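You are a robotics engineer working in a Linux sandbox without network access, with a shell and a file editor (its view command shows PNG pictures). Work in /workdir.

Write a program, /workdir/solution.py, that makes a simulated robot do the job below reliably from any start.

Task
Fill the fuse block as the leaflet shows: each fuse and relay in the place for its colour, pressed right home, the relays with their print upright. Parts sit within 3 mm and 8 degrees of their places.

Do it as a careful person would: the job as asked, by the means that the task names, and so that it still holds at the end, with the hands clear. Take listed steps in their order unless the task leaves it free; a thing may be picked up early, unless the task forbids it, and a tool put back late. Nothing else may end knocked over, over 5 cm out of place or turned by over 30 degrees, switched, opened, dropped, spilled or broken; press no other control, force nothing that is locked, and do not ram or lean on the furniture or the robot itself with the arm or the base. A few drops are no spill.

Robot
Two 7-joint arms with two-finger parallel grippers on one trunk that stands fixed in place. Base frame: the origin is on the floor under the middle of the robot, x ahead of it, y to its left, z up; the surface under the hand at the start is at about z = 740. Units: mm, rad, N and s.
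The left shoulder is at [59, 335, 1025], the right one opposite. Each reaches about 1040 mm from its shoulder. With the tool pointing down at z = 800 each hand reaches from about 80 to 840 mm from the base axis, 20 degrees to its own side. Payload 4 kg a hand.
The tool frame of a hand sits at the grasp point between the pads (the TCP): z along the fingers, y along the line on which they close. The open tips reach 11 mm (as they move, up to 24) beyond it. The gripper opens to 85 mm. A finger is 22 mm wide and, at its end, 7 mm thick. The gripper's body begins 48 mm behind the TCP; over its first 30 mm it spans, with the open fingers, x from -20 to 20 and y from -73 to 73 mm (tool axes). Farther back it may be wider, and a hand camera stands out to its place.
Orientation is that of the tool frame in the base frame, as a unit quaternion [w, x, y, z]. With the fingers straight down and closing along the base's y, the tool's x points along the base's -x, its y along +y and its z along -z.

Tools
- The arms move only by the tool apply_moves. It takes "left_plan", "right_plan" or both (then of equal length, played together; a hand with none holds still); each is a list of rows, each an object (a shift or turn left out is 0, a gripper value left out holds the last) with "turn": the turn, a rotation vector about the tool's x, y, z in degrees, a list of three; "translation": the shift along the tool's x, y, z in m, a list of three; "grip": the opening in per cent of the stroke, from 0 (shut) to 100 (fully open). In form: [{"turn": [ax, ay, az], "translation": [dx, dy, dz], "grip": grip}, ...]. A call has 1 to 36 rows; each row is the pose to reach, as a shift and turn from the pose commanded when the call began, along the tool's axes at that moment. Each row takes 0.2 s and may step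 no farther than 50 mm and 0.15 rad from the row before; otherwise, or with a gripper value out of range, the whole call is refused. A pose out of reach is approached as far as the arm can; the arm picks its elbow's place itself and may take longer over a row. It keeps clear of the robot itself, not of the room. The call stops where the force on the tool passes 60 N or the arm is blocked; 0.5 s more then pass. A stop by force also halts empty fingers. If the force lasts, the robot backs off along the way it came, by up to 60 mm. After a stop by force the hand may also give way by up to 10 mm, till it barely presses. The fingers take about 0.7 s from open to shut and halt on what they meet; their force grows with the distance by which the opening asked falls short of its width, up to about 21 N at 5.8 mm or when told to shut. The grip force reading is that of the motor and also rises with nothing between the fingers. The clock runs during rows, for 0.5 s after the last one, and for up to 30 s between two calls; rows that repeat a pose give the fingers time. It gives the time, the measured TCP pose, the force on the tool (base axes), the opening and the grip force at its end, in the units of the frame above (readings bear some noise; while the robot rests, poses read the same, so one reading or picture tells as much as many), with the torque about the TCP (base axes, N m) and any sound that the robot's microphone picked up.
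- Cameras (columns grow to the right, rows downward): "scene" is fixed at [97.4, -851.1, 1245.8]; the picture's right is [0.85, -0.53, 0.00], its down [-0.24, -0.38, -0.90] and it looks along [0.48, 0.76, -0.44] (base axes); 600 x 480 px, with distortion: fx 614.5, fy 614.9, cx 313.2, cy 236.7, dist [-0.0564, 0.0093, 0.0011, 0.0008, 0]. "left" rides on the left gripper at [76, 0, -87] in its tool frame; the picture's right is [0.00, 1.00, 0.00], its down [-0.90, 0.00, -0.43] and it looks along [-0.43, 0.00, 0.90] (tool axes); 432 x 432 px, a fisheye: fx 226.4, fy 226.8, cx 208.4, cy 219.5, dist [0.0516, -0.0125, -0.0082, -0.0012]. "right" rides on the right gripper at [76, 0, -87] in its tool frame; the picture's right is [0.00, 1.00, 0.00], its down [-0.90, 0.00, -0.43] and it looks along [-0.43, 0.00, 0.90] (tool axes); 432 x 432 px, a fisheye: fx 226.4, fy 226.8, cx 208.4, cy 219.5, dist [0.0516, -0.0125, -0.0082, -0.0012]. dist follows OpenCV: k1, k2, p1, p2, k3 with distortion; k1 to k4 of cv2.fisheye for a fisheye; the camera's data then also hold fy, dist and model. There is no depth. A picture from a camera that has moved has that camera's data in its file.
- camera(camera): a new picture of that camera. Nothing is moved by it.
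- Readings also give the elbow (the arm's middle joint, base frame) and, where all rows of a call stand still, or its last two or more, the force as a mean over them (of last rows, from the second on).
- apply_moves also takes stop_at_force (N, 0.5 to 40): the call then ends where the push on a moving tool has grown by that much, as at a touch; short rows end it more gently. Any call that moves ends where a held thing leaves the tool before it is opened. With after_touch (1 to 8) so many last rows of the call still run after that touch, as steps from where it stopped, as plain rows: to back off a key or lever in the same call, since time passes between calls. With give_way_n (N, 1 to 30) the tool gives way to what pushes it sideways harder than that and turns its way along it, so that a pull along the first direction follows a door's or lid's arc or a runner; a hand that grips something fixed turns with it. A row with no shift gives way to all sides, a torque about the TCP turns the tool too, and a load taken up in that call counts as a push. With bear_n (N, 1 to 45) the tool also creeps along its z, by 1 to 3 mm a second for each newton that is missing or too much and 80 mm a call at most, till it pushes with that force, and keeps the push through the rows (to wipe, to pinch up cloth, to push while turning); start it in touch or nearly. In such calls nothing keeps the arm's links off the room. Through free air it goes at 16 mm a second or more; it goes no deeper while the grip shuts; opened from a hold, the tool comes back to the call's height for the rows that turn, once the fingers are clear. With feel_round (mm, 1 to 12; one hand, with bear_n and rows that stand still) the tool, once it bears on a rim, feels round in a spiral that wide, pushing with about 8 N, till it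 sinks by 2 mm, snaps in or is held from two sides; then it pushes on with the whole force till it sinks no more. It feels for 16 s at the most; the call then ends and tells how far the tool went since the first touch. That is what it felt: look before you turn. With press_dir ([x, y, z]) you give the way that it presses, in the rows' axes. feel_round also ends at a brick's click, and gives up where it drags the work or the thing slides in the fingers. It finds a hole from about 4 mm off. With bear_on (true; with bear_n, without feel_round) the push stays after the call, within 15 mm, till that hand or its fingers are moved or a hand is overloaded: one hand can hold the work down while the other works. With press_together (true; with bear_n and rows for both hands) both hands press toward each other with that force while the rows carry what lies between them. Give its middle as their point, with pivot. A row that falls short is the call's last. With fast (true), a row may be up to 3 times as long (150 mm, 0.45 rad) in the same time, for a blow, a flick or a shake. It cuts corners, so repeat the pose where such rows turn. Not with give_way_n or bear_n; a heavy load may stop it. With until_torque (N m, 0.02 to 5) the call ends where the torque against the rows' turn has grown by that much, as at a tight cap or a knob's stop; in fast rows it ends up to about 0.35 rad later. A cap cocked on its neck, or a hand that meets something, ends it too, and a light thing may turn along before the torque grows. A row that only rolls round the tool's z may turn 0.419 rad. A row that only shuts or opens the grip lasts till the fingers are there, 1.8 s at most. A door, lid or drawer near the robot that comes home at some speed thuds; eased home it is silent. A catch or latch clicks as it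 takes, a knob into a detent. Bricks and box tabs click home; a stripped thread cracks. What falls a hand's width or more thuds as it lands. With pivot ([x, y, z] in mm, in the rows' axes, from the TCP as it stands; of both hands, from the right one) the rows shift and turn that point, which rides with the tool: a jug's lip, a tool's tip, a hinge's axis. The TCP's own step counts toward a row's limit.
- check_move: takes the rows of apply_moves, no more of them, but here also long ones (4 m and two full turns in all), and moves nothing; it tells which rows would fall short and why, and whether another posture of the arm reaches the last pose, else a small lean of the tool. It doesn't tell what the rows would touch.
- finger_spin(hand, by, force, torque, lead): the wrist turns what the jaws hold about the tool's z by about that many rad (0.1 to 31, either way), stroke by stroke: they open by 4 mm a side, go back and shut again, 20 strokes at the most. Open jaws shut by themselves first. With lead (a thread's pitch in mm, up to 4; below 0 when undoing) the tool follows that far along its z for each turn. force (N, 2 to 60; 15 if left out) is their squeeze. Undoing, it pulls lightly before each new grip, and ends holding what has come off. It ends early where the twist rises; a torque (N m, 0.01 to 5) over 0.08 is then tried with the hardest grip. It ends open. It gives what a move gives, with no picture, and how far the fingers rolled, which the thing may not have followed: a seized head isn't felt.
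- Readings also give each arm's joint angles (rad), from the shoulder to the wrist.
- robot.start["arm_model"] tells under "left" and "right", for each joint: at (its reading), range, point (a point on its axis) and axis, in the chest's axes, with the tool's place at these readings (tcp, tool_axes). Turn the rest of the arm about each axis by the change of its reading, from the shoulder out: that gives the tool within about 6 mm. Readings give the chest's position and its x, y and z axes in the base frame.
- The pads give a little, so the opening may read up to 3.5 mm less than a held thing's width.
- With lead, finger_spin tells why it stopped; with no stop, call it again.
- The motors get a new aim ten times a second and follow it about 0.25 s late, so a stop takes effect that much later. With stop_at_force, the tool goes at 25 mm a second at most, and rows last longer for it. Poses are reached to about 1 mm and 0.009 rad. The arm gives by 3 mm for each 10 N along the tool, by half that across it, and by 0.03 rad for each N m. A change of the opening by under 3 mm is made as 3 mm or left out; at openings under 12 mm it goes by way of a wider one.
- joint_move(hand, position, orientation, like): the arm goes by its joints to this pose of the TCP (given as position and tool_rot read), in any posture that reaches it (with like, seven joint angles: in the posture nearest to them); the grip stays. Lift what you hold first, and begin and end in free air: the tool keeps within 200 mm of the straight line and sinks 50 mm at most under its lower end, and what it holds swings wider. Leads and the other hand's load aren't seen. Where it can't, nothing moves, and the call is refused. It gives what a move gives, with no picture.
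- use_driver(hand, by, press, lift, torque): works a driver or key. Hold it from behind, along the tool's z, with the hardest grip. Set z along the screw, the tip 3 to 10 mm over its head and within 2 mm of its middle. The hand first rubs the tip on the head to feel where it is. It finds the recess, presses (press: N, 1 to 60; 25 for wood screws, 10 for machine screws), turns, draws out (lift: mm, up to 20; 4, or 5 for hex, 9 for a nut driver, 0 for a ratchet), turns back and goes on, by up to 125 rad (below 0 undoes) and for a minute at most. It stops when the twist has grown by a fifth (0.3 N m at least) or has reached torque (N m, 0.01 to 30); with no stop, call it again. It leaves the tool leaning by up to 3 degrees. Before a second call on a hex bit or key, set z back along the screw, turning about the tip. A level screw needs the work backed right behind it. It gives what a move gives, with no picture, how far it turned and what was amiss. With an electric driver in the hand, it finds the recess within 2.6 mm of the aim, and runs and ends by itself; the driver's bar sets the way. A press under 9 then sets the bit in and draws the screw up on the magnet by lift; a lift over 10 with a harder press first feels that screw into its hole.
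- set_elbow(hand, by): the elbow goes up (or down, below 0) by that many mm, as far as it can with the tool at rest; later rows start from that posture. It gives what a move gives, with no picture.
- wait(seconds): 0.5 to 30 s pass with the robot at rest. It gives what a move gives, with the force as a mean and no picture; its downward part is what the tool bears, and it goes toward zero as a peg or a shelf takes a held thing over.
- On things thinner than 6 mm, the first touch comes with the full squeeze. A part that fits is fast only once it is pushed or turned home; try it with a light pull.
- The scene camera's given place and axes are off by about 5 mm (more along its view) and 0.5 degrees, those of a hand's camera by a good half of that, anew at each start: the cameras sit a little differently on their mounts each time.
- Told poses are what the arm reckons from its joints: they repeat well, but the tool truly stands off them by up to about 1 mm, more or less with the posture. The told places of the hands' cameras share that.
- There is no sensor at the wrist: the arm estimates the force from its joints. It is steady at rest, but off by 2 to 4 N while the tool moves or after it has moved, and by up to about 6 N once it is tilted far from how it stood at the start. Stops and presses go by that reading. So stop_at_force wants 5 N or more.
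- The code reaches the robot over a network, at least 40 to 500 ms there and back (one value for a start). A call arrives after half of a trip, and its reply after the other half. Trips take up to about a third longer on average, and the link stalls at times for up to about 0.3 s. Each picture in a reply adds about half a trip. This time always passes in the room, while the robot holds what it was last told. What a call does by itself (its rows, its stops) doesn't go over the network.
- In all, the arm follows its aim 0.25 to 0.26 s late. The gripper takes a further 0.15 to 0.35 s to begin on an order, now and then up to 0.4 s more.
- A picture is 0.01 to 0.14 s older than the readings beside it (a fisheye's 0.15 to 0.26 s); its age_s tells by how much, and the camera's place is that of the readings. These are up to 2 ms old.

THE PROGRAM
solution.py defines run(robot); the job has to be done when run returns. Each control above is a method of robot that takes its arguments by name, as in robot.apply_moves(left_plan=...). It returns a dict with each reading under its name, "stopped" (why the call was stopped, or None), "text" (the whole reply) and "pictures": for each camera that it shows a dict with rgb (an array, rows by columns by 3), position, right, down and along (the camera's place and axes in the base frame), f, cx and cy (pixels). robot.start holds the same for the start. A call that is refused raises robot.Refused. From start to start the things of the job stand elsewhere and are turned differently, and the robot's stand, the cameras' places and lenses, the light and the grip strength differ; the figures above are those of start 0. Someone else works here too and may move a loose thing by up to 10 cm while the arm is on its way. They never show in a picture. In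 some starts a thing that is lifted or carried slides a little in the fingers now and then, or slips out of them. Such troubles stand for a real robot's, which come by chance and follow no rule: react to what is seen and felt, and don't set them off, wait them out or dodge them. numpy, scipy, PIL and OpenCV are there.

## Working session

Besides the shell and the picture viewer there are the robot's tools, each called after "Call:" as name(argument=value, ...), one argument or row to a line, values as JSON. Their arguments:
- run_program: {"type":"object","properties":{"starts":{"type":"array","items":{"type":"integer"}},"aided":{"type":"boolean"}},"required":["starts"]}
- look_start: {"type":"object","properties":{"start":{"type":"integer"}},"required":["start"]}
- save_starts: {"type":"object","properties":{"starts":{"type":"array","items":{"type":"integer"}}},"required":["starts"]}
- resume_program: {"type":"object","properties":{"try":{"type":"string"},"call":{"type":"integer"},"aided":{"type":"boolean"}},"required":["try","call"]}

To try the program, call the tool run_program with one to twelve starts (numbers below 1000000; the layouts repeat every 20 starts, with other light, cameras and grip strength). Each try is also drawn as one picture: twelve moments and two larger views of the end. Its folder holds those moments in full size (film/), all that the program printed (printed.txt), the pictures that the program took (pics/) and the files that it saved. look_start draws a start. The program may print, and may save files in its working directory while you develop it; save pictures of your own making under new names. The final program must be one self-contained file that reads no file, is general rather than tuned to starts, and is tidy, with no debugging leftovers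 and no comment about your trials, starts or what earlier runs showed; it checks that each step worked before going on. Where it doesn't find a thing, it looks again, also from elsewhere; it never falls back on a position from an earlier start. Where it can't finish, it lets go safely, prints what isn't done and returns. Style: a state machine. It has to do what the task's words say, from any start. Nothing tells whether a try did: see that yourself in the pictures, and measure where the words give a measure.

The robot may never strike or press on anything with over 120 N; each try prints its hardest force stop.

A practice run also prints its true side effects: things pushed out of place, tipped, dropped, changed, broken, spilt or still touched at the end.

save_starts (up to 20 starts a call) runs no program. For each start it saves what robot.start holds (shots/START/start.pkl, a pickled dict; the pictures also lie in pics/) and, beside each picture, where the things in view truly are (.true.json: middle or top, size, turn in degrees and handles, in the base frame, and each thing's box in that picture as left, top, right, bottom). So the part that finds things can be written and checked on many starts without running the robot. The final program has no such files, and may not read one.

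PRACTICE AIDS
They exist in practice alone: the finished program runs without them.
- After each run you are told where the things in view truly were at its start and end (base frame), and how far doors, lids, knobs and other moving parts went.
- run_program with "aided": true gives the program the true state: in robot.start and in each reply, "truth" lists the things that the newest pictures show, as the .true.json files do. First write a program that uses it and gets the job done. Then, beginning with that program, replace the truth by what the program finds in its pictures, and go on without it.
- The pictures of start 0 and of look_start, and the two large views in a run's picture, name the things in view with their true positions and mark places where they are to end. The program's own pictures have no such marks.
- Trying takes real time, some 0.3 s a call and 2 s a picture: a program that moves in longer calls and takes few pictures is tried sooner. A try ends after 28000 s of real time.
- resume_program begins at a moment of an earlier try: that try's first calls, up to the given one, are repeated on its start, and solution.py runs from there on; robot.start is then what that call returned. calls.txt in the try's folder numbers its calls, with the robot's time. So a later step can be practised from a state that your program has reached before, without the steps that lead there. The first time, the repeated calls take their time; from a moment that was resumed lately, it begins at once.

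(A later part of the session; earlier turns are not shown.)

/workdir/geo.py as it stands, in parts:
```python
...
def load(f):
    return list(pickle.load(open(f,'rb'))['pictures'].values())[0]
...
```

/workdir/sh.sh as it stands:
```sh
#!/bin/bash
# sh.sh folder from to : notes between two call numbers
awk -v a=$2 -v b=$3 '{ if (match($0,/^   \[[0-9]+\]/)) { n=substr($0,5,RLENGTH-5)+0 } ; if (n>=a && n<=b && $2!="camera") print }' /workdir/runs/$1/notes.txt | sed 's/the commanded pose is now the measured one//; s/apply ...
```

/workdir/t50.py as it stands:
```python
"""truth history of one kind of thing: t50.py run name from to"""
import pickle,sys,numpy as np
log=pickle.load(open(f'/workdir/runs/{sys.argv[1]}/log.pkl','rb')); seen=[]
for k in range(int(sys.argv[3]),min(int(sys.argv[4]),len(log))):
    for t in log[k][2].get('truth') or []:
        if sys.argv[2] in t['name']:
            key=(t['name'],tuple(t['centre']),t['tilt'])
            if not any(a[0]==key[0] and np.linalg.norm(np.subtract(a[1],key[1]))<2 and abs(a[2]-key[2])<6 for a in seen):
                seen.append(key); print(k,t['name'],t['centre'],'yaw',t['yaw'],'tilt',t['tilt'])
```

Call:
run_program(
  starts=[0,4,14,1,18,9,6,15],
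  aided=true,
)

```text
start 0: the program ran to its end; ended at 2857 s after 1524 calls; force stops 0; side effects: none; picture: runs/021_start0/film.png
truly, at the start (base frame, mm): orange fuse middle [540.0, 180.0, 765.0], turned 90.0 degrees; yellow fuse middle [440.0, 180.0, 765.0], turned 90.0 degrees; red fuse middle [636.0, 140.0, 744.0], turned -15.0 degrees; green fuse middle [440.0, 252.0, 765.0], turned 90.0 degrees; blue fuse middle [704.0, 238.0, 744.0], turned -7.0 degrees; green fuse middle [550.0, 46.0, 747.0], turned 12.0 degrees; blue fuse middle [494.0, 196.0, 744.0], turned 58.0 degrees; yellow fuse middle [410.0, 21.0, 744.0], turned -35.0 degrees; orange fuse middle [468.0, 44.0, 749.0], turned 117.0 degrees; red fuse middle [685.0, 166.0, 744.0], turned -41.0 degrees; grey relay middle [485.0, -404.0, 754.0], turned 78.0 degrees; white relay middle [368.0, -383.0, 754.0], turned 104.0 degrees; white relay middle [618.0, -419.0, 754.0], turned -148.0 degrees; grey relay middle [532.0, -303.0, 754.0], turned 77.0 degrees; fuse leaflet middle [724.0, -142.0, 873.0], turned -91.0 degrees; fuse stand middle [540.0, 180.0, 750.0], turned -90.0 degrees
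truly, at the end (base frame, mm): orange fuse middle [500.0, -95.0, 779.0], turned -90.0 degrees; yellow fuse middle [558.0, -33.0, 778.0], turned 90.0 degrees; red fuse middle [558.0, -64.0, 778.0], turned 90.0 degrees; green fuse middle [500.0, -2.0, 779.0], turned -90.0 degrees; blue fuse middle [500.0, -33.0, 778.0], turned -90.0 degrees; green fuse middle [558.0, -95.0, 778.0], turned 90.0 degrees; blue fuse middle [558.0, -126.0, 778.0], turned 90.0 degrees; yellow fuse middle [500.0, -64.0, 778.0], turned 90.0 degrees; orange fuse middle [558.0, -2.0, 778.0], turned 90.0 degrees; red fuse middle [500.0, -126.0, 778.0], turned 90.0 degrees; grey relay middle [558.0, -176.0, 782.0], turned 90.0 degrees; white relay middle [558.0, -230.0, 782.0], turned 90.0 degrees; white relay middle [500.0, -176.0, 782.0], turned 90.0 degrees; grey relay middle [500.0, -230.0, 781.0], turned 90.0 degrees; fuse stand middle [440.0, 180.0, 750.0], turned -90.0 degrees; relay stand middle [440.0, -405.0, 750.0], turned -90.0 degrees
to fill: 2 yellow, 8 yellow, 0 green, 10 green, 3 orange, 7 orange, 4 red, 9 red, 1 blue, 11 blue, 6 grey, 12 grey, 5 white, 13 white
insert: injected: dropped
pick: the fingers didn't get down beside the part
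drag: the fingers slid off the yellow fuse
insert: injected: dropped
hand_over: the fingers shut to 1.5 mm on the yellow fuse
approach: the yellow fuse isn't where it was
insert: injected: dropped
drag: the fingers slid off the green fuse
drag: the fingers slid off the green fuse
hand_over: injected: dropped
insert: injected: dropped
drag: the fingers slid off the orange fuse
hand_over: injected: dropped
insert: injected: dropped
drag: the fingers slid off the red fuse
insert: the part has slipped out of the fingers
hand_over: injected: dropped
insert: injected: dropped
insert: injected: dropped
insert: injected: dropped
hand_over: injected: dropped
done: every socket is filled
calls 1524 sim 2856.7 real 4238 cpu 429

start 4: the program ran to its end; ended at 2340 s after 1323 calls; force stops 1, the hardest at 64 N; side effects: none; picture: runs/021_start4/film.png
truly, at the start (base frame, mm): orange fuse middle [590.0, 180.0, 765.0], turned 90.0 degrees; yellow fuse middle [404.0, 145.0, 744.0], turned -58.0 degrees; red fuse middle [551.0, 50.0, 747.0], turned 140.0 degrees; green fuse middle [403.0, 252.0, 744.0], turned 124.0 degrees; blue fuse middle [611.0, 326.0, 744.0], turned 5.0 degrees; green fuse middle [543.0, 140.0, 744.0], turned -102.0 degrees; blue fuse middle [448.0, 183.0, 744.0], turned 82.0 degrees; yellow fuse middle [440.0, -58.0, 744.0], turned -16.0 degrees; orange fuse middle [404.0, 74.0, 744.0], turned -101.0 degrees; red fuse middle [543.0, 183.0, 744.0], turned -171.0 degrees; grey relay middle [444.0, -429.0, 754.0], turned -88.0 degrees; white relay middle [445.0, -302.0, 754.0], turned 146.0 degrees; white relay middle [550.0, -497.0, 754.0], turned 173.0 degrees; grey relay middle [729.0, -413.0, 754.0], turned -167.0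 degrees; fuse stand middle [490.0, 180.0, 750.0], turned -90.0 degrees; fuse stand middle [590.0, 180.0, 750.0], turned -90.0 degrees
truly, at the end (base frame, mm): orange fuse middle [550.0, -95.0, 778.0], turned 90.0 degrees; yellow fuse middle [608.0, -33.0, 778.0], turned -90.0 degrees; red fuse middle [608.0, -64.0, 778.0], turned 90.0 degrees; green fuse middle [550.0, -2.0, 778.0], turned 90.0 degrees; blue fuse middle [608.0, -126.0, 778.0], turned 90.0 degrees; green fuse middle [608.0, -95.0, 778.0], turned -90.0 degrees; blue fuse middle [550.0, -33.0, 778.0], turned 90.0 degrees; yellow fuse middle [550.0, -64.0, 778.0], turned -90.0 degrees; orange fuse middle [608.0, -2.0, 778.0], turned -90.0 degrees; red fuse middle [550.0, -126.0, 778.0], turned 90.0 degrees; grey relay middle [608.0, -176.0, 782.0], turned 90.0 degrees; white relay middle [608.0, -230.0, 782.0], turned 90.0 degrees; white relay middle [550.0, -176.0, 782.0], turned 90.0 degrees; grey relay middle [550.0, -230.0, 782.0], turned 90.0 degrees; fuse stand middle [490.0, 180.0, 750.0], turned -90.0 degrees; relay stand middle [490.0, -405.0, 750.0], turned -90.0 degrees
find_block: the right arm was stopped: stopped in row 1 (right hand): the force on the tool passed its limit at 64 N (the readings are from after the stop); the commanded pose is now the measured one
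to fill: 2 yellow, 8 yellow, 0 green, 10 green, 3 orange, 7 orange, 4 red, 9 red, 1 blue, 11 blue, 6 grey, 12 grey, 5 white, 13 white
insert: injected: dropped
hand_over: injected: dropped
hand_over: the part has slipped out of the fingers
hand_over: injected: dropped
insert: the part has slipped out of the fingers
insert: injected: dropped
drag: the fingers slid off the orange fuse
hand_over: the part has slipped out of the fingers
insert: the part has slipped out of the fingers
drag: the fingers slid off the red fuse
hand_over: injected: dropped
hand_over: injected: dropped
insert: injected: dropped
lay_down: the part has slipped out of the fingers
hand_over: injected: on its head
done: every socket is filled
calls 1323 sim 2339.5 real 3529 cpu 325

start 14: the program ran to its end; ended at 2946 s after 1776 calls; force stops 0; side effects: none; picture: runs/021_start14/film.png
truly, at the start (base frame, mm): orange fuse middle [490.0, 380.0, 765.0], turned 90.0 degrees; yellow fuse middle [322.0, 359.0, 744.0], turned 73.0 degrees; red fuse middle [307.0, 118.0, 744.0], turned -68.0 degrees; green fuse middle [390.0, 452.0, 765.0], turned 90.0 degrees; blue fuse middle [540.0, 454.0, 744.0], turned -104.0 degrees; green fuse middle [490.0, 261.0, 747.0], turned 87.0 degrees; blue fuse middle [286.0, 423.0, 744.0], turned -114.0 degrees; yellow fuse middle [300.0, 307.0, 744.0], turned 56.0 degrees; orange fuse middle [335.0, 193.0, 744.0], turned -138.0 degrees; red fuse middle [537.0, 355.0, 744.0], turned -101.0 degrees; grey relay middle [343.0, -232.0, 754.0], turned -124.0 degrees; white relay middle [306.0, -159.0, 754.0], turned 10.0 degrees; white relay middle [459.0, -306.0, 754.0], turned -50.0 degrees; grey relay middle [533.0, -105.0, 758.0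], turned 66.0 degrees; relay stand middle [399.0, -177.0, 750.0], turned -94.0 degrees; relay stand middle [504.0, -176.0, 750.0], turned -105.0 degrees
truly, at the end (base frame, mm): orange fuse middle [450.0, 105.0, 778.0], turned 90.0 degrees; yellow fuse middle [450.0, 136.0, 778.0], turned 90.0 degrees; red fuse middle [450.0, 74.0, 778.0], turned 90.0 degrees; green fuse middle [450.0, 198.0, 778.0], turned 90.0 degrees; blue fuse middle [450.0, 167.0, 778.0], turned -90.0 degrees; green fuse middle [508.0, 105.0, 778.0], turned -90.0 degrees; blue fuse middle [508.0, 74.0, 778.0], turned -90.0 degrees; yellow fuse middle [552.0, 107.0, 757.0], turned -131.0 degrees; orange fuse middle [508.0, 198.0, 778.0], turned 90.0 degrees; red fuse middle [508.0, 136.0, 779.0], turned -90.0 degrees; grey relay middle [508.0, 24.0, 782.0], turned 90.0 degrees; white relay middle [508.0, -30.0, 781.0], turned 90.0 degrees; white relay middle [450.0, 24.0, 782.0], turned 90.0 degrees; grey relay middle [450.0, -30.0, 782.0], turned 90.0 degrees; fuse stand middle [390.0, 380.0, 750.0], turned -90.0 degrees; relay stand middle [399.0, -177.0, 750.0], turned -94.0 degrees
to fill: 2 yellow, 8 yellow, 0 green, 10 green, 3 orange, 7 orange, 4 red, 9 red, 1 blue, 11 blue, 6 grey, 12 grey, 5 white, 13 white
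insert: injected: dropped
no yellow fuse is known that can be taken
no yellow fuse is known that can be taken
no yellow fuse is known that can be taken
no yellow fuse is known that can be taken
drag: the green fuse wasn't felt
insert: injected: dropped
hand_over: injected: dropped
insert: injected: dropped
drag: the blue fuse wasn't felt
drag: the fingers slid off the blue fuse
hand_over: injected: dropped
hand_over: injected: dropped
hand_over: injected: dropped
drag: the fingers met something on their way down
drag: the fingers met something on their way down
drag: the fingers met something on their way down
drag: the fingers met something on their way down
drag: the fingers met something on their way down
drag: the fingers met something on their way down
drag: the fingers met something on their way down
drag: the fingers met something on their way down
drag: the fingers met something on their way down
drag: the fingers met something on their way down
drag: the fingers met something on their way down
hand_over: injected: on its head
hand_over: injected: on its head
no yellow fuse is known that can be taken
no yellow fuse is known that can be taken
no yellow fuse is known that can be taken
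no yellow fuse is known that can be taken
not done: the yellow fuse of socket 8
calls 1776 sim 2946.4 real 4419 cpu 445

start 1: the program ran to its end; ended at 2633 s after 1603 calls; force stops 0; side effects: fb fuse2 on the floor; picture: runs/021_start1/film.png
truly, at the start (base frame, mm): orange fuse middle [540.0, 280.0, 765.0], turned 90.0 degrees; yellow fuse middle [454.0, 406.0, 744.0], turned 150.0 degrees; red fuse middle [501.0, 180.0, 744.0], turned 111.0 degrees; green fuse middle [522.0, 500.0, 744.0], turned 142.0 degrees; blue fuse middle [637.0, 371.0, 744.0], turned 68.0 degrees; green fuse middle [382.0, 194.0, 744.0], turned 176.0 degrees; blue fuse middle [354.0, 372.0, 744.0], turned -79.0 degrees; yellow fuse middle [380.0, 248.0, 744.0], turned 61.0 degrees; orange fuse middle [375.0, 300.0, 744.0], turned 0.0 degrees; red fuse middle [489.0, 380.0, 744.0], turned 13.0 degrees; grey relay middle [462.0, -316.0, 754.0], turned 20.0 degrees; white relay middle [352.0, -193.0, 754.0], turned -63.0 degrees; white relay middle [614.0, -304.0, 754.0], turned -38.0 degrees; grey relay middle [522.0, -217.0, 754.0], turned -39.0 degrees; relay stand middle [416.0, -251.0, 750.0], turned -61.0 degrees; fuse stand middle [440.0, 280.0, 750.0], turned -90.0 degrees
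truly, at the end (base frame, mm): orange fuse middle [500.0, 5.0, 778.0], turned 90.0 degrees; yellow fuse middle [558.0, 67.0, 778.0], turned 90.0 degrees; green fuse middle [500.0, 98.0, 779.0], turned 90.0 degrees; blue fuse middle [500.0, 67.0, 778.0], turned 90.0 degrees; green fuse middle [558.0, 5.0, 778.0], turned -90.0 degrees; blue fuse middle [558.0, -26.0, 778.0], turned -90.0 degrees; yellow fuse middle [500.0, 36.0, 778.0], turned 90.0 degrees; orange fuse middle [558.0, 98.0, 778.0], turned 90.0 degrees; red fuse middle [500.0, -26.0, 778.0], turned 90.0 degrees; grey relay middle [558.0, -76.0, 782.0], turned 90.0 degrees; white relay middle [500.0, -76.0, 782.0], turned 90.0 degrees; white relay middle [558.0, -130.0, 782.0], turned 90.0 degrees; grey relay middle [500.0, -130.0, 782.0], turned 90.0 degrees; fuse stand middle [439.0, 281.0, 750.0], turned -90.0 degrees; fuse stand middle [540.0, 280.0, 750.0], turned -90.0 degrees; relay stand middle [416.0, -252.0, 750.0], turned -61.0 degrees
to fill: 2 yellow, 8 yellow, 0 green, 10 green, 3 orange, 7 orange, 4 red, 9 red, 1 blue, 11 blue, 6 grey, 12 grey, 5 white, 13 white
hand_over: injected: dropped
insert: injected: dropped
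insert: injected: dropped
insert: injected: dropped
hand_over: injected: dropped
hand_over: injected: dropped
no red fuse is known that can be taken
approach: there is no room to take the red fuse
no red fuse is known that can be taken
pick: the fingers shut to 0.0 mm on the red fuse
no red fuse is known that can be taken
no red fuse is known that can be taken
hand_over: injected: dropped
insert: injected: dropped
approach: the grey relay isn't where it was
hand_over: injected: on its head
lay_down: the part has slipped out of the fingers
hand_over: injected: dropped
hand_over: injected: dropped
approach: the red fuse isn't where it was
no red fuse is known that can be taken
approach: there is no room to take the red fuse
no red fuse is known that can be taken
drag: the red fuse wasn't felt
no red fuse is known that can be taken
approach: there is no room to take the red fuse
approach: there is no room to take the red fuse
approach: there is no room to take the red fuse
no red fuse is known that can be taken
not done: the red fuse of socket 9
calls 1603 sim 2633.4 real 4048 cpu 383

start 18: the program ran to its end; ended at 3004 s after 1597 calls; force stops 0; side effects: fb stand2 was pushed out of place; picture: runs/021_start18/film.png
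truly, at the start (base frame, mm): orange fuse middle [499.0, 177.0, 744.0], turned -79.0 degrees; yellow fuse middle [384.0, 177.0, 744.0], turned 41.0 degrees; red fuse middle [381.0, -74.0, 744.0], turned -177.0 degrees; green fuse middle [349.0, 240.0, 744.0], turned 158.0 degrees; blue fuse middle [491.0, 218.0, 744.0], turned -78.0 degrees; green fuse middle [539.0, 181.0, 765.0], turned -83.0 degrees; blue fuse middle [358.0, 295.0, 744.0], turned -161.0 degrees; yellow fuse middle [370.0, -2.0, 744.0], turned -72.0 degrees; orange fuse middle [353.0, 99.0, 744.0], turned 83.0 degrees; red fuse middle [626.0, 235.0, 744.0], turned 101.0 degrees; grey relay middle [383.0, -470.0, 754.0], turned -88.0 degrees; white relay middle [344.0, -318.0, 754.0], turned 144.0 degrees; white relay middle [456.0, -498.0, 754.0], turned 106.0 degrees; grey relay middle [557.0, -322.0, 754.0], turned 103.0 degrees; fuse stand middle [540.0, 180.0, 750.0], turned -90.0 degrees; fuse stand middle [440.0, 180.0, 750.0], turned -90.0 degrees
truly, at the end (base frame, mm): orange fuse middle [558.0, -2.0, 778.0], turned 90.0 degrees; yellow fuse middle [558.0, -33.0, 778.0], turned 90.0 degrees; red fuse middle [500.0, -126.0, 778.0], turned -90.0 degrees; green fuse middle [558.0, -95.0, 778.0], turned 90.0 degrees; blue fuse middle [558.0, -126.0, 778.0], turned -90.0 degrees; green fuse middle [500.0, -2.0, 779.0], turned 90.0 degrees; blue fuse middle [500.0, -33.0, 778.0], turned -90.0 degrees; yellow fuse middle [500.0, -64.0, 778.0], turned -90.0 degrees; orange fuse middle [500.0, -95.0, 778.0], turned 90.0 degrees; red fuse middle [558.0, -64.0, 778.0], turned 90.0 degrees; grey relay middle [558.0, -176.0, 782.0], turned 90.0 degrees; white relay middle [558.0, -230.0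, 782.0], turned 90.0 degrees; white relay middle [352.0, -515.0, 768.0], turned -179.0 degrees; relay stand middle [352.0, -513.0, 750.0], turned -89.0 degrees; fuse stand middle [440.0, 180.0, 750.0], turned -90.0 degrees; fuse stand middle [541.0, 180.0, 750.0], turned -89.0 degrees
to fill: 2 yellow, 8 yellow, 0 green, 10 green, 3 orange, 7 orange, 4 red, 9 red, 1 blue, 11 blue, 6 grey, 12 grey, 5 white, 13 white
insert: injected: dropped
insert: injected: dropped
hand_over: injected: dropped
insert: injected: dropped
insert: injected: dropped
hand_over: injected: dropped
insert: injected: dropped
insert: injected: dropped
insert: injected: dropped
hand_over: injected: dropped
pick: the fingers didn't get down beside the part
pick: the fingers didn't get down beside the part
calls 1597 sim 3003.8 real 4443 cpu 386

start 9: the program ran to its end; ended at 2154 s after 1311 calls; force stops 0; side effects: none; picture: runs/021_start9/film.png
truly, at the start (base frame, mm): orange fuse middle [625.0, 320.0, 765.0], turned 96.0 degrees; yellow fuse middle [447.0, 262.0, 744.0], turned 81.0 degrees; red fuse middle [701.0, 327.0, 744.0], turned -74.0 degrees; green fuse middle [458.0, 305.0, 744.0], turned -117.0 degrees; blue fuse middle [633.0, 520.0, 744.0], turned -177.0 degrees; green fuse middle [629.0, 284.0, 765.0], turned 96.0 degrees; blue fuse middle [444.0, 376.0, 744.0], turned -74.0 degrees; yellow fuse middle [448.0, 104.0, 744.0], turned 49.0 degrees; orange fuse middle [541.0, 301.0, 765.0], turned 92.0 degrees; red fuse middle [631.0, 449.0, 744.0], turned 90.0 degrees; grey relay middle [579.0, -347.0, 754.0], turned 65.0 degrees; white relay middle [436.0, -99.0, 754.0], turned -150.0 degrees; white relay middle [670.0, -264.0, 768.0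], turned -33.0 degrees; grey relay middle [653.0, -145.0, 757.0], turned 15.0 degrees; relay stand middle [500.0, -133.0, 750.0], turned -71.0 degrees; fuse stand middle [540.0, 337.0, 750.0], turned -88.0 degrees
truly, at the end (base frame, mm): 
to fill: 2 yellow, 8 yellow, 0 green, 10 green, 3 orange, 7 orange, 4 red, 9 red, 1 blue, 11 blue, 6 grey, 12 grey, 5 white, 13 white
insert: injected: dropped
insert: injected: dropped
approach: the green fuse isn't where it was
insert: injected: dropped
insert: injected: dropped
insert: injected: dropped
hand_over: injected: dropped
drag: the blue fuse wasn't felt
approach: the blue fuse isn't where it was
approach: the blue fuse isn't where it was
drag: the blue fuse wasn't felt
drag: the fingers slid off the blue fuse
no blue fuse is known that can be taken
no blue fuse is known that can be taken
drag: the fingers met something on their way down
drag: the fingers met something on their way down
drag: the fingers met something on their way down
drag: the fingers met something on their way down
drag: the fingers met something on their way down
drag: the fingers met something on their way down
drag: the fingers met something on their way down
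drag: the fingers met something on their way down
drag: the fingers met something on their way down
not done: the blue fuse of socket 11, the grey relay of socket 6, the grey relay of socket 12, the white relay of socket 5, the white relay of socket 13
calls 1311 sim 2153.6 real 3332 cpu 395

start 6: the program ran to its end; ended at 2353 s after 1001 calls; force stops 0; side effects: none; picture: runs/021_start6/film.png
truly, at the start (base frame, mm): orange fuse middle [490.0, 280.0, 765.0], turned 90.0 degrees; yellow fuse middle [390.0, 280.0, 765.0], turned 90.0 degrees; red fuse middle [477.0, 153.0, 748.0], turned 90.0 degrees; green fuse middle [347.0, 356.0, 744.0], turned -93.0 degrees; blue fuse middle [659.0, 310.0, 744.0], turned -136.0 degrees; green fuse middle [548.0, 226.0, 744.0], turned -135.0 degrees; blue fuse middle [436.0, 296.0, 744.0], turned -86.0 degrees; yellow fuse middle [311.0, 227.0, 744.0], turned 104.0 degrees; orange fuse middle [340.0, 91.0, 744.0], turned 166.0 degrees; red fuse middle [592.0, 300.0, 744.0], turned -84.0 degrees; grey relay middle [300.0, -204.0, 768.0], turned 57.0 degrees; white relay middle [440.0, -183.0, 754.0], turned 13.0 degrees; white relay middle [584.0, -329.0, 754.0], turned -111.0 degrees; grey relay middle [575.0, -274.0, 754.0], turned 21.0 degrees; relay stand middle [317.0, -177.0, 750.0], turned -123.0 degrees; fuse leaflet middle [680.0, -20.0, 873.0], turned -89.0 degrees
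truly, at the end (base frame, mm): orange fuse middle [508.0, 98.0, 778.0], turned 90.0 degrees; yellow fuse middle [450.0, 36.0, 778.0], turned 90.0 degrees; red fuse middle [508.0, 36.0, 778.0], turned 90.0 degrees; green fuse middle [508.0, 5.0, 778.0], turned 90.0 degrees; blue fuse middle [450.0, 67.0, 778.0], turned 90.0 degrees; green fuse middle [450.0, 98.0, 778.0], turned 90.0 degrees; blue fuse middle [508.0, -26.0, 778.0], turned 90.0 degrees; yellow fuse middle [508.0, 67.0, 779.0], turned 90.0 degrees; orange fuse middle [450.0, 5.0, 778.0], turned 90.0 degrees; red fuse middle [450.0, -26.0, 778.0], turned 90.0 degrees; grey relay middle [450.0, -130.0, 782.0], turned 90.0 degrees; white relay middle [508.0, -130.0, 782.0], turned 90.0 degrees; white relay middle [450.0, -76.0, 782.0], turned 90.0 degrees; grey relay middle [508.0, -76.0, 782.0], turned 90.0 degrees; fuse stand middle [390.0, 280.0, 750.0], turned -90.0 degrees; fuse stand middle [490.0, 280.0, 750.0], turned -90.0 degrees
to fill: 2 yellow, 8 yellow, 0 green, 10 green, 3 orange, 7 orange, 4 red, 9 red, 1 blue, 11 blue, 6 grey, 12 grey, 5 white, 13 white
hand_over: injected: dropped
hand_over: injected: dropped
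insert: injected: dropped
insert: injected: dropped
hand_over: injected: dropped
hand_over: injected: dropped
hand_over: injected: dropped
hand_over: injected: on its head
insert: injected: dropped
done: every socket is filled
calls 1001 sim 2352.5 real 3336 cpu 220

start 15: the program ran to its end; ended at 3009 s after 1587 calls; force stops 0; side effects: none; picture: runs/021_start15/film.png
truly, at the start (base frame, mm): orange fuse middle [446.0, 302.0, 744.0], turned 2.0 degrees; yellow fuse middle [282.0, 309.0, 744.0], turned -103.0 degrees; red fuse middle [453.0, 214.0, 744.0], turned 177.0 degrees; green fuse middle [434.0, 390.0, 744.0], turned -115.0 degrees; blue fuse middle [632.0, 341.0, 744.0], turned 17.0 degrees; green fuse middle [551.0, 255.0, 744.0], turned -81.0 degrees; blue fuse middle [312.0, 387.0, 744.0], turned -102.0 degrees; yellow fuse middle [320.0, 144.0, 744.0], turned 10.0 degrees; orange fuse middle [385.0, 209.0, 744.0], turned -74.0 degrees; red fuse middle [623.0, 282.0, 744.0], turned -92.0 degrees; grey relay middle [442.0, -361.0, 754.0], turned -95.0 degrees; white relay middle [410.0, -183.0, 754.0], turned 21.0 degrees; white relay middle [488.0, -378.0, 754.0], turned -128.0 degrees; grey relay middle [585.0, -272.0, 754.0], turned -31.0 degrees; relay stand middle [344.0, -231.0, 750.0], turned -117.0 degrees; fuse leaflet middle [667.0, 2.0, 873.0], turned -94.0 degrees
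truly, at the end (base frame, mm): orange fuse middle [450.0, 55.0, 778.0], turned 90.0 degrees; yellow fuse middle [508.0, 117.0, 778.0], turned 90.0 degrees; green fuse middle [508.0, 55.0, 778.0], turned 90.0 degrees; blue fuse middle [508.0, 24.0, 778.0], turned -90.0 degrees; green fuse middle [450.0, 149.0, 786.0], turned 90.0 degrees; blue fuse middle [450.0, 117.0, 778.0], turned 90.0 degrees; yellow fuse middle [450.0, 86.0, 778.0], turned -90.0 degrees; orange fuse middle [508.0, 148.0, 778.0], turned 90.0 degrees; white relay middle [508.0, -80.0, 782.0], turned 90.0 degrees; grey relay middle [508.0, -26.0, 782.0], turned 90.0 degrees; relay stand middle [344.0, -231.0, 750.0], turned -117.0 degrees; relay stand middle [490.0, -255.0, 750.0], turned -90.0 degrees; fuse stand middle [490.0, 330.0, 750.0], turned -90.0 degrees; fuse stand middle [390.0, 330.0, 750.0], turned -90.0 degrees
to fill: 2 yellow, 8 yellow, 0 green, 10 green, 3 orange, 7 orange, 4 red, 9 red, 1 blue, 11 blue, 6 grey, 12 grey, 5 white, 13 white
insert: injected: dropped
insert: injected: dropped
insert: injected: dropped
insert: injected: dropped
insert: injected: dropped
no red fuse is known that can be taken
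no red fuse is known that can be taken
no red fuse is known that can be taken
no red fuse is known that can be taken
insert: injected: dropped
hand_over: injected: dropped
hand_over: injected: dropped
insert: injected: dropped
hand_over: injected: dropped
insert: the part has slipped out of the fingers
hand_over: injected: on its head
approach: the white relay isn't where it was
hand_over: the part has slipped out of the fingers
no red fuse is known that can be taken
no red fuse is known that can be taken
no red fuse is known that can be taken
calls 1587 sim 3008.1 real 4348 cpu 336
```

```bash
cd /workdir; cat > st.sh <<'E'
#!/bin/bash
# st.sh folder from to [pattern]: state lines between two call numbers
awk -v a=$2 -v b=$3 '{ if (match($0,/^   \[[0-9]+\]/)) { n=substr($0,5,RLENGTH-5)+0 } else if (n>=a && n<=b && $1!="choose" && $1!="recover" && $1!="held" && $1!="rolls") print }' /workdir/runs/$1/notes.txt | grep -e "${4:-.}" | sed 's/ t[0-9.]* n/ n/; s/\. / /g; s/\.\]/]/g; s/  */ /g; s/\[ /[/g' | cut -c1-${W:-130}
E
chmod +x st.sh; python3 t50.py 021_start1 "red" 500 1600 | head -40; ./st.sh 021_start1 520 800 "red\|TROU\|INJ" | head -40
```

```text
500 red fuse [501.0, 180.0, 744.0] yaw 112.0 tilt 87
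500 red fuse [399.0, -6.0, 744.0] yaw -89.0 tilt 87
510 red fuse [398.0, -6.0, 770.0] yaw -88.0 tilt 87
511 red fuse [413.0, -6.0, 782.0] yaw -89.0 tilt 87
513 red fuse [415.0, -24.0, 799.0] yaw 90.0 tilt 57
529 red fuse [415.0, -4.0, 797.0] yaw 90.0 tilt 0
530 red fuse [415.0, -4.0, 810.0] yaw 90.0 tilt 0
532 red fuse [500.0, -26.0, 802.0] yaw 90.0 tilt 0
533 red fuse [501.0, -26.0, 796.0] yaw 90.0 tilt 0
534 red fuse [500.0, -26.0, 778.0] yaw 90.0 tilt 0
547 red fuse [502.0, 166.0, 744.0] yaw 112.0 tilt 87
558 red fuse [502.0, 165.0, 769.0] yaw 112.0 tilt 87
559 red fuse [475.0, 114.0, 809.0] yaw 106.0 tilt 87
560 red fuse [306.0, 174.0, 749.0] yaw 159.0 tilt 103
561 red fuse [597.0, -95.0, 23.0] yaw -132.0 tilt 166
562 red fuse [621.0, -91.0, 4.0] yaw 38.0 tilt 87
inspect n523 red s4 at [398.4 -11 744.6] pins [-0 10 -1] sc 2.65 held [-0 -0 20.1] [-0 -0 57]
insert n526 red s4 at [398.4 -11 744.6] pins [-0 10 -1] sc 2.65 held [-0 -0 20.1] [-0 -0 57]
verify n536 red s4 at [398.4 -11 744.6] pins [-0 10 -1] sc 2.65
approach n537 red s9 at [503.8 173.8 744.6] pins [-4 9 -1] sc 2.34 drag left cost 12.2 op 0.0 h 21
drag n543 red s9 at [504.1 174.1 744.6] pins [-4 9 -1] sc 2.49 drag left cost 12.2 op 0.0 h 22
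approach n548 red s9 at [505.2 159 744.6] pins [-4 9 -1] sc 2.49 pass left cost 1.6 op 41.0 h 112
pick n555 red s9 at [504.1 159 744.6] pins [-4 9 -1] sc 2.60 pass left cost 1.6 op 41.0 h 112
hand_over n558 red s9 at [504.1 159 744.6] pins [-4 9 -1] sc 2.60 held [-3.3 -0 20.4] [57 -0 3]
INJECT drop at [-52.7 128.1 35.5]
TROUBLE injected: dropped
search n563 red s9 at [504.1 159 744.6] pins [-4 9 -1] sc 2.60
survey n576 red s9 at [504.1 159 744.6] pins [-4 9 -1] sc 2.60
approach n625 red s9 at [501.8 -21.6 794.1] pins [-0 -10 -1] sc 1.10 drag right cost 14.4 op 0.0 h -3
TROUBLE there is no room to take the red fuse
search n629 red s9 at [494.5 -24.6 771.9] pins [0 -0 -10] sc 1.27
survey n641 red s9 at [494.5 -24.6 771.9] pins [0 -0 -10] sc 1.27
approach n704 red s9 at [501.8 -21.4 794.7] pins [-1 -10 -1] sc 1.11 drag right cost 14.3 op 0.0 h -3
pick n709 red s9 at [501 -25 797.7] pins [-10 -0 0] sc 1.25 shift right cost 7.8 op 20.0 h 2
TROUBLE the fingers shut to 0.0 mm on the red fuse
search n713 red s9 at [501 -25 797.7] pins [-10 -0 0] sc 1.25
survey n725 red s9 at [501 -25 797.7] pins [-10 -0 0] sc 1.25
pass_over n788 red s9 at [501 -25 797.7] pins [-10 -0 0] sc 1.25
```

```bash
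cd /workdir && ./sh.sh 021_start1 556 563 200; python3 - <<'E'
import pickle,numpy as np
log=pickle.load(open('/workdir/runs/021_start1/log.pkl','rb'))
for k in (559,560):
    print(k,[ (np.round(np.array(r['translation'])*1000).tolist(),r.get('grip')) for r in log[k][1]['left_plan']], log[k][2]['time'])
E
```

```text
[556] l 10 stop_at_force p [503.0,162.0,765.1] op 41.2 
[557] l 1 p [503.0,162.0,765.1] op 29.2 
[558] l 3 p [503.2,161.7,789.9] op 29.2 
hand_over t987.3 n558 red s9 at [504.1 159.  744.6] pins [-4.  9. -1.] sc 2.60 held [-3.3 -0.  20.4] [57. -0.  3.]
[559] l 6 p [476.2,111.1,830.3] op 29.2 
[560] l 1 p [476.2,111.1,830.3] op 39.1 
INJECT drop at [-52.7 128.1  35.5]
TROUBLE injected: dropped
recover t990.2 n560 red s9 at [504.1 159.  744.6] pins [-4.  9. -1.] sc 2.60 held [-3.3 -0.  20.4] [57. -0.  3.]
[561] l 4 p [476.6,110.9,885.3] op 39.1  heard=thud,thud,thud
[562] l 1 p [476.7,110.9,885.2] op 0.0 
[563] l 1 p [476.6,110.9,885.3] op 10.0 
search t994.0 n563 red s9 at [504.1 159.  744.6] pins [-4.  9. -1.] sc 2.60
559 [([0.0, 0.0, -15.0], None), ([0.0, 0.0, -29.0], None), ([-12.0, -15.0, -39.0], None), ([-25.0, -29.0, -39.0], None), ([-37.0, -44.0, -40.0], None), ([-37.0, -44.0, -40.0], None)] 989.0
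560 [([0.0, 0.0, 0.0], 46.117647058823536)] 990.2
```

```bash
cd /workdir && python3 t50.py 021_start15 "red" 400 1600 | tail -12; python3 t50.py 021_start15 "green" 300 1600 | tail -8; ./st.sh 021_start15 420 800 "red\|TROU\|INJ" | head -30;  ./st.sh 021_start9 700 1320 "blue\|TROU\|INJ" | head -42; python3 t50.py 021_start9 "blue" 740 1600 | tail -12
```

```text
592 red fuse [365.0, 12.0, 804.0] yaw 90.0 tilt 2
594 red fuse [450.0, 25.0, 800.0] yaw 90.0 tilt 2
595 red fuse [450.0, 25.0, 794.0] yaw 90.0 tilt 2
596 red fuse [450.0, 24.0, 778.0] yaw 90.0 tilt 0
608 red fuse [441.0, 213.0, 744.0] yaw 176.0 tilt 88
609 red fuse [436.0, 214.0, 744.0] yaw 177.0 tilt 87
620 red fuse [437.0, 214.0, 769.0] yaw 175.0 tilt 87
621 red fuse [436.0, 215.0, 782.0] yaw 175.0 tilt 87
622 red fuse [436.0, 214.0, 779.0] yaw -65.0 tilt 90
632 red fuse [365.0, 33.0, 795.0] yaw 90.0 tilt 58
643 red fuse [493.0, 79.0, 821.0] yaw 90.0 tilt 3
644 red fuse [555.0, 84.0, 745.0] yaw 10.0 tilt 88
328 green fuse [508.0, 55.0, 790.0] yaw 90.0 tilt 0
353 green fuse [508.0, 55.0, 816.0] yaw 92.0 tilt 1
354 green fuse [363.0, 25.0, 799.0] yaw 90.0 tilt 61
361 green fuse [363.0, 47.0, 796.0] yaw 90.0 tilt 1
363 green fuse [507.0, 55.0, 800.0] yaw 90.0 tilt 1
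364 green fuse [507.0, 55.0, 794.0] yaw 90.0 tilt 1
365 green fuse [508.0, 55.0, 778.0] yaw 90.0 tilt 0
892 green fuse [450.0, 148.0, 786.0] yaw 90.0 tilt 1
approach n487 red s4 at [622.7 289.6 744.6] pins [-0 -10 -1] sc 2.23 shift left cost 6.4 op 41.0 h 88
pick n494 red s4 at [622.6 289.5 744.6] pins [-1 -10 -1] sc 2.25 shift left cost 6.4 op 41.0 h 87
lay_down n497 red s4 at [622.6 289.5 744.6] pins [-1 -10 -1] sc 2.25 held [6.2 0 20.3] [-57 0 3]
search n503 red s4 at [622.6 289.5 744.6] pins [-1 -10 -1] sc 2.25
approach n517 red s4 at [348.3 32 744.6] pins [10 0 -1] sc 2.58 pass left cost 1.2 op 41.0 h 0
pick n522 red s4 at [348.3 32.1 744.6] pins [10 0 -1] sc 2.60 pass left cost 1.2 op 41.0 h 0
hand_over n525 red s4 at [348.3 32.1 744.6] pins [10 0 -1] sc 2.60 held [-6.2 -0 19.9] [57 0 3]
inspect n538 red s4 at [348.3 32.1 744.6] pins [10 0 -1] sc 2.60 held [-0.3 0 20 ] [-0 0 57]
insert n541 red s4 at [348.3 32.1 744.6] pins [10 0 -1] sc 2.60 held [-0.3 0 20 ] [-0 0 57]
INJECT drop at [-46.4 -9.1 33.8]
TROUBLE injected: dropped
search n551 red s4 at [348.3 32.1 744.6] pins [10 0 -1] sc 2.60
approach n565 red s4 at [430.5 16.4 778.2] pins [1 10 -1] sc 2.54 pass left cost 2.3 op 41.0 h 84
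pick n571 red s4 at [430.3 16.3 778.8] pins [1 10 -1] sc 2.54 pass left cost 2.1 op 41.0 h 83
hand_over n574 red s4 at [430.3 16.3 778.8] pins [1 10 -1] sc 2.54 held [-5.4 -0 20.1] [57 0 3]
inspect n585 red s4 at [430.3 16.3 778.8] pins [1 10 -1] sc 2.54 held [0.2 -0 19.4] [-0 0 57]
insert n588 red s4 at [430.3 16.3 778.8] pins [1 10 -1] sc 2.54 held [0.2 -0 19.4] [-0 0 57]
verify n598 red s4 at [430.3 16.3 778.8] pins [1 10 -1] sc 2.54
approach n599 red s9 at [458.7 214.7 744.6] pins [-10 1 -1] sc 2.27 drag left cost 12.2 op 0.0 h -3
drag n606 red s9 at [459 214.8 744.6] pins [-10 1 -1] sc 2.28 drag left cost 12.2 op 0.0 h -3
approach n610 red s9 at [446 213.9 744.6] pins [-10 1 -1] sc 2.28 pass left cost 1.4 op 41.0 h 177
pick n617 red s9 at [441.4 214.5 744.6] pins [-10 0 -1] sc 2.70 pass left cost 1.4 op 41.0 h 177
hand_over n620 red s9 at [441.4 214.5 744.6] pins [-10 0 -1] sc 2.70 held [-6.3 0 20.1] [57 0 3]
inspect n633 red s9 at [441.4 214.5 744.6] pins [-10 0 -1] sc 2.70 held [0.4 0 19.9] [0 -0 57]
insert n636 red s9 at [441.4 214.5 744.6] pins [-10 0 -1] sc 2.70 held [0.4 0 19.9] [0 -0 57]
INJECT drop at [13.4 46.5 54.3]
TROUBLE injected: dropped
search n647 red s9 at [441.4 214.5 744.6] pins [-10 0 -1] sc 2.70
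survey n661 red s9 at [441.4 214.5 744.6] pins [-10 0 -1] sc 2.70
survey n709 red s9 at [441.4 214.5 744.6] pins [-10 0 -1] sc 2.70
inspect n707 blue s1 at [456.3 155.5 744.9] pins [-10 1 -1] sc 2.72 held [0.5 -0 19.4] [-0 0 57]
insert n710 blue s1 at [456.3 155.5 744.9] pins [-10 1 -1] sc 2.72 held [0.5 -0 19.4] [-0 0 57]
verify n720 blue s1 at [456.3 155.5 744.9] pins [-10 1 -1] sc 2.72
approach n721 blue s11 at [638.9 520.5 744.9] pins [-10 -1 -1] sc 2.17 pass left cost 1.5 op 41.0 h -176
pick n727 blue s11 at [638.7 520.3 744.9] pins [-10 -0 -1] sc 2.74 pass left cost 1.5 op 41.0 h -177
hand_over n730 blue s11 at [638.7 520.3 744.9] pins [-10 -0 -1] sc 2.74 held [-6 -0 20] [57 0 3]
INJECT drop at [-33.6 315.5 8.8]
TROUBLE injected: dropped
search n735 blue s11 at [638.7 520.3 744.9] pins [-10 -0 -1] sc 2.74
approach n748 blue s11 at [575.6 332.6 751.1] pins [-7 -0 7] sc 1.97 drag left cost 13.6 op 0.0 h -89
drag n754 blue s11 at [575.7 333.1 750.7] pins [-7 -0 7] sc 2.11 drag left cost 13.6 op 0.0 h -88
TROUBLE the blue fuse wasn't felt
search n757 blue s11 at [575.7 333.1 750.7] pins [-7 -0 7] sc 2.11
approach n771 blue s11 at [569.8 333 751.3] pins [-7 -0 7] sc 1.67 drag left cost 13.7 op 0.0 h 4
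TROUBLE the blue fuse isn't where it was
search n776 blue s11 at [569.8 333 751.3] pins [-7 -0 7] sc 1.67
approach n790 blue s11 at [569.7 333.1 751.2] pins [-7 -0 7] sc 1.37 drag left cost 13.7 op 0.0 h 4
TROUBLE the blue fuse isn't where it was
survey n795 blue s11 at [569.7 333.1 751.2] pins [-7 -0 7] sc 1.37
approach n846 blue s11 at [570 332.6 751.4] pins [-7 -0 7] sc 1.01 drag left cost 13.8 op 0.0 h -88
drag n852 blue s11 at [569.6 332.6 751.3] pins [-7 -0 7] sc 2.11 drag left cost 13.4 op 0.0 h -88
TROUBLE the blue fuse wasn't felt
search n855 blue s11 at [569.6 332.6 751.3] pins [-7 -0 7] sc 2.11
approach n869 blue s11 at [565.6 332.8 750.6] pins [-8 -0 6] sc 0.90 drag left cost 13.3 op 0.0 h 1
drag n875 blue s11 at [565.9 333 744.9] pins [-10 -0 -1] sc 1.73 drag left cost 25.4 op 0.0 h 1
TROUBLE the fingers slid off the blue fuse
search n882 blue s11 at [565.9 333 744.9] pins [-10 -0 -1] sc 1.73
survey n896 blue s11 at [565.9 333 744.9] pins [-10 -0 -1] sc 1.73
survey n944 blue s11 at [565.9 333 744.9] pins [-10 -0 -1] sc 1.73
approach n1006 blue s11 at [564.1 327.1 751.4] pins [-0 0 10] sc 1.63 drag left cost 13.5 op 0.0 h 83
drag n1013 blue s11 at [564.2 326.7 751.4] pins [-0 0 10] sc 1.60 drag left cost 13.5 op 0.0 h 87
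TROUBLE the fingers met something on their way down
search n1018 blue s11 at [564.2 326.7 751.4] pins [-0 0 10] sc 1.60
approach n1032 blue s11 at [564.2 327.2 751.4] pins [-0 0 10] sc 1.57 drag left cost 13.5 op 0.0 h 88
drag n1040 blue s11 at [564.6 327 751.4] pins [-0 -0 10] sc 1.59 drag left cost 13.5 op 0.0 h -34
TROUBLE the fingers met something on their way down
survey n1045 blue s11 at [564.6 327 751.4] pins [-0 -0 10] sc 1.59
approach n1109 blue s11 at [565.5 330.5 751.4] pins [0 0 10] sc 1.59 drag left cost 13.5 op 0.0 h -44
drag n1118 blue s11 at [565.7 330.4 751.4] pins [-0 0 10] sc 1.61 drag left cost 13.5 op 0.0 h 0
TROUBLE the fingers met something on their way down
search n1123 blue s11 at [565.7 330.4 751.4] pins [-0 0 10] sc 1.61
approach n1135 blue s11 at [567.2 331.5 751.4] pins [-0 -0 10] sc 1.50 drag left cost 13.4 op 0.0 h -19
740 blue fuse [600.0, 117.0, 778.0] yaw -90.0 tilt 0
756 blue fuse [568.0, 332.0, 755.0] yaw -178.0 tilt 136
757 blue fuse [566.0, 332.0, 755.0] yaw -178.0 tilt 135
854 blue fuse [562.0, 332.0, 754.0] yaw -178.0 tilt 128
876 blue fuse [560.0, 332.0, 754.0] yaw -178.0 tilt 129
878 blue fuse [558.0, 332.0, 754.0] yaw -178.0 tilt 130
1014 blue fuse [565.0, 327.0, 757.0] yaw 173.0 tilt 180
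1017 blue fuse [568.0, 327.0, 758.0] yaw 173.0 tilt 170
1044 blue fuse [567.0, 330.0, 757.0] yaw 173.0 tilt 180
1122 blue fuse [568.0, 332.0, 757.0] yaw 173.0 tilt 180
1264 blue fuse [569.0, 330.0, 757.0] yaw 173.0 tilt 179
1265 blue fuse [568.0, 327.0, 757.0] yaw 173.0 tilt 180
```

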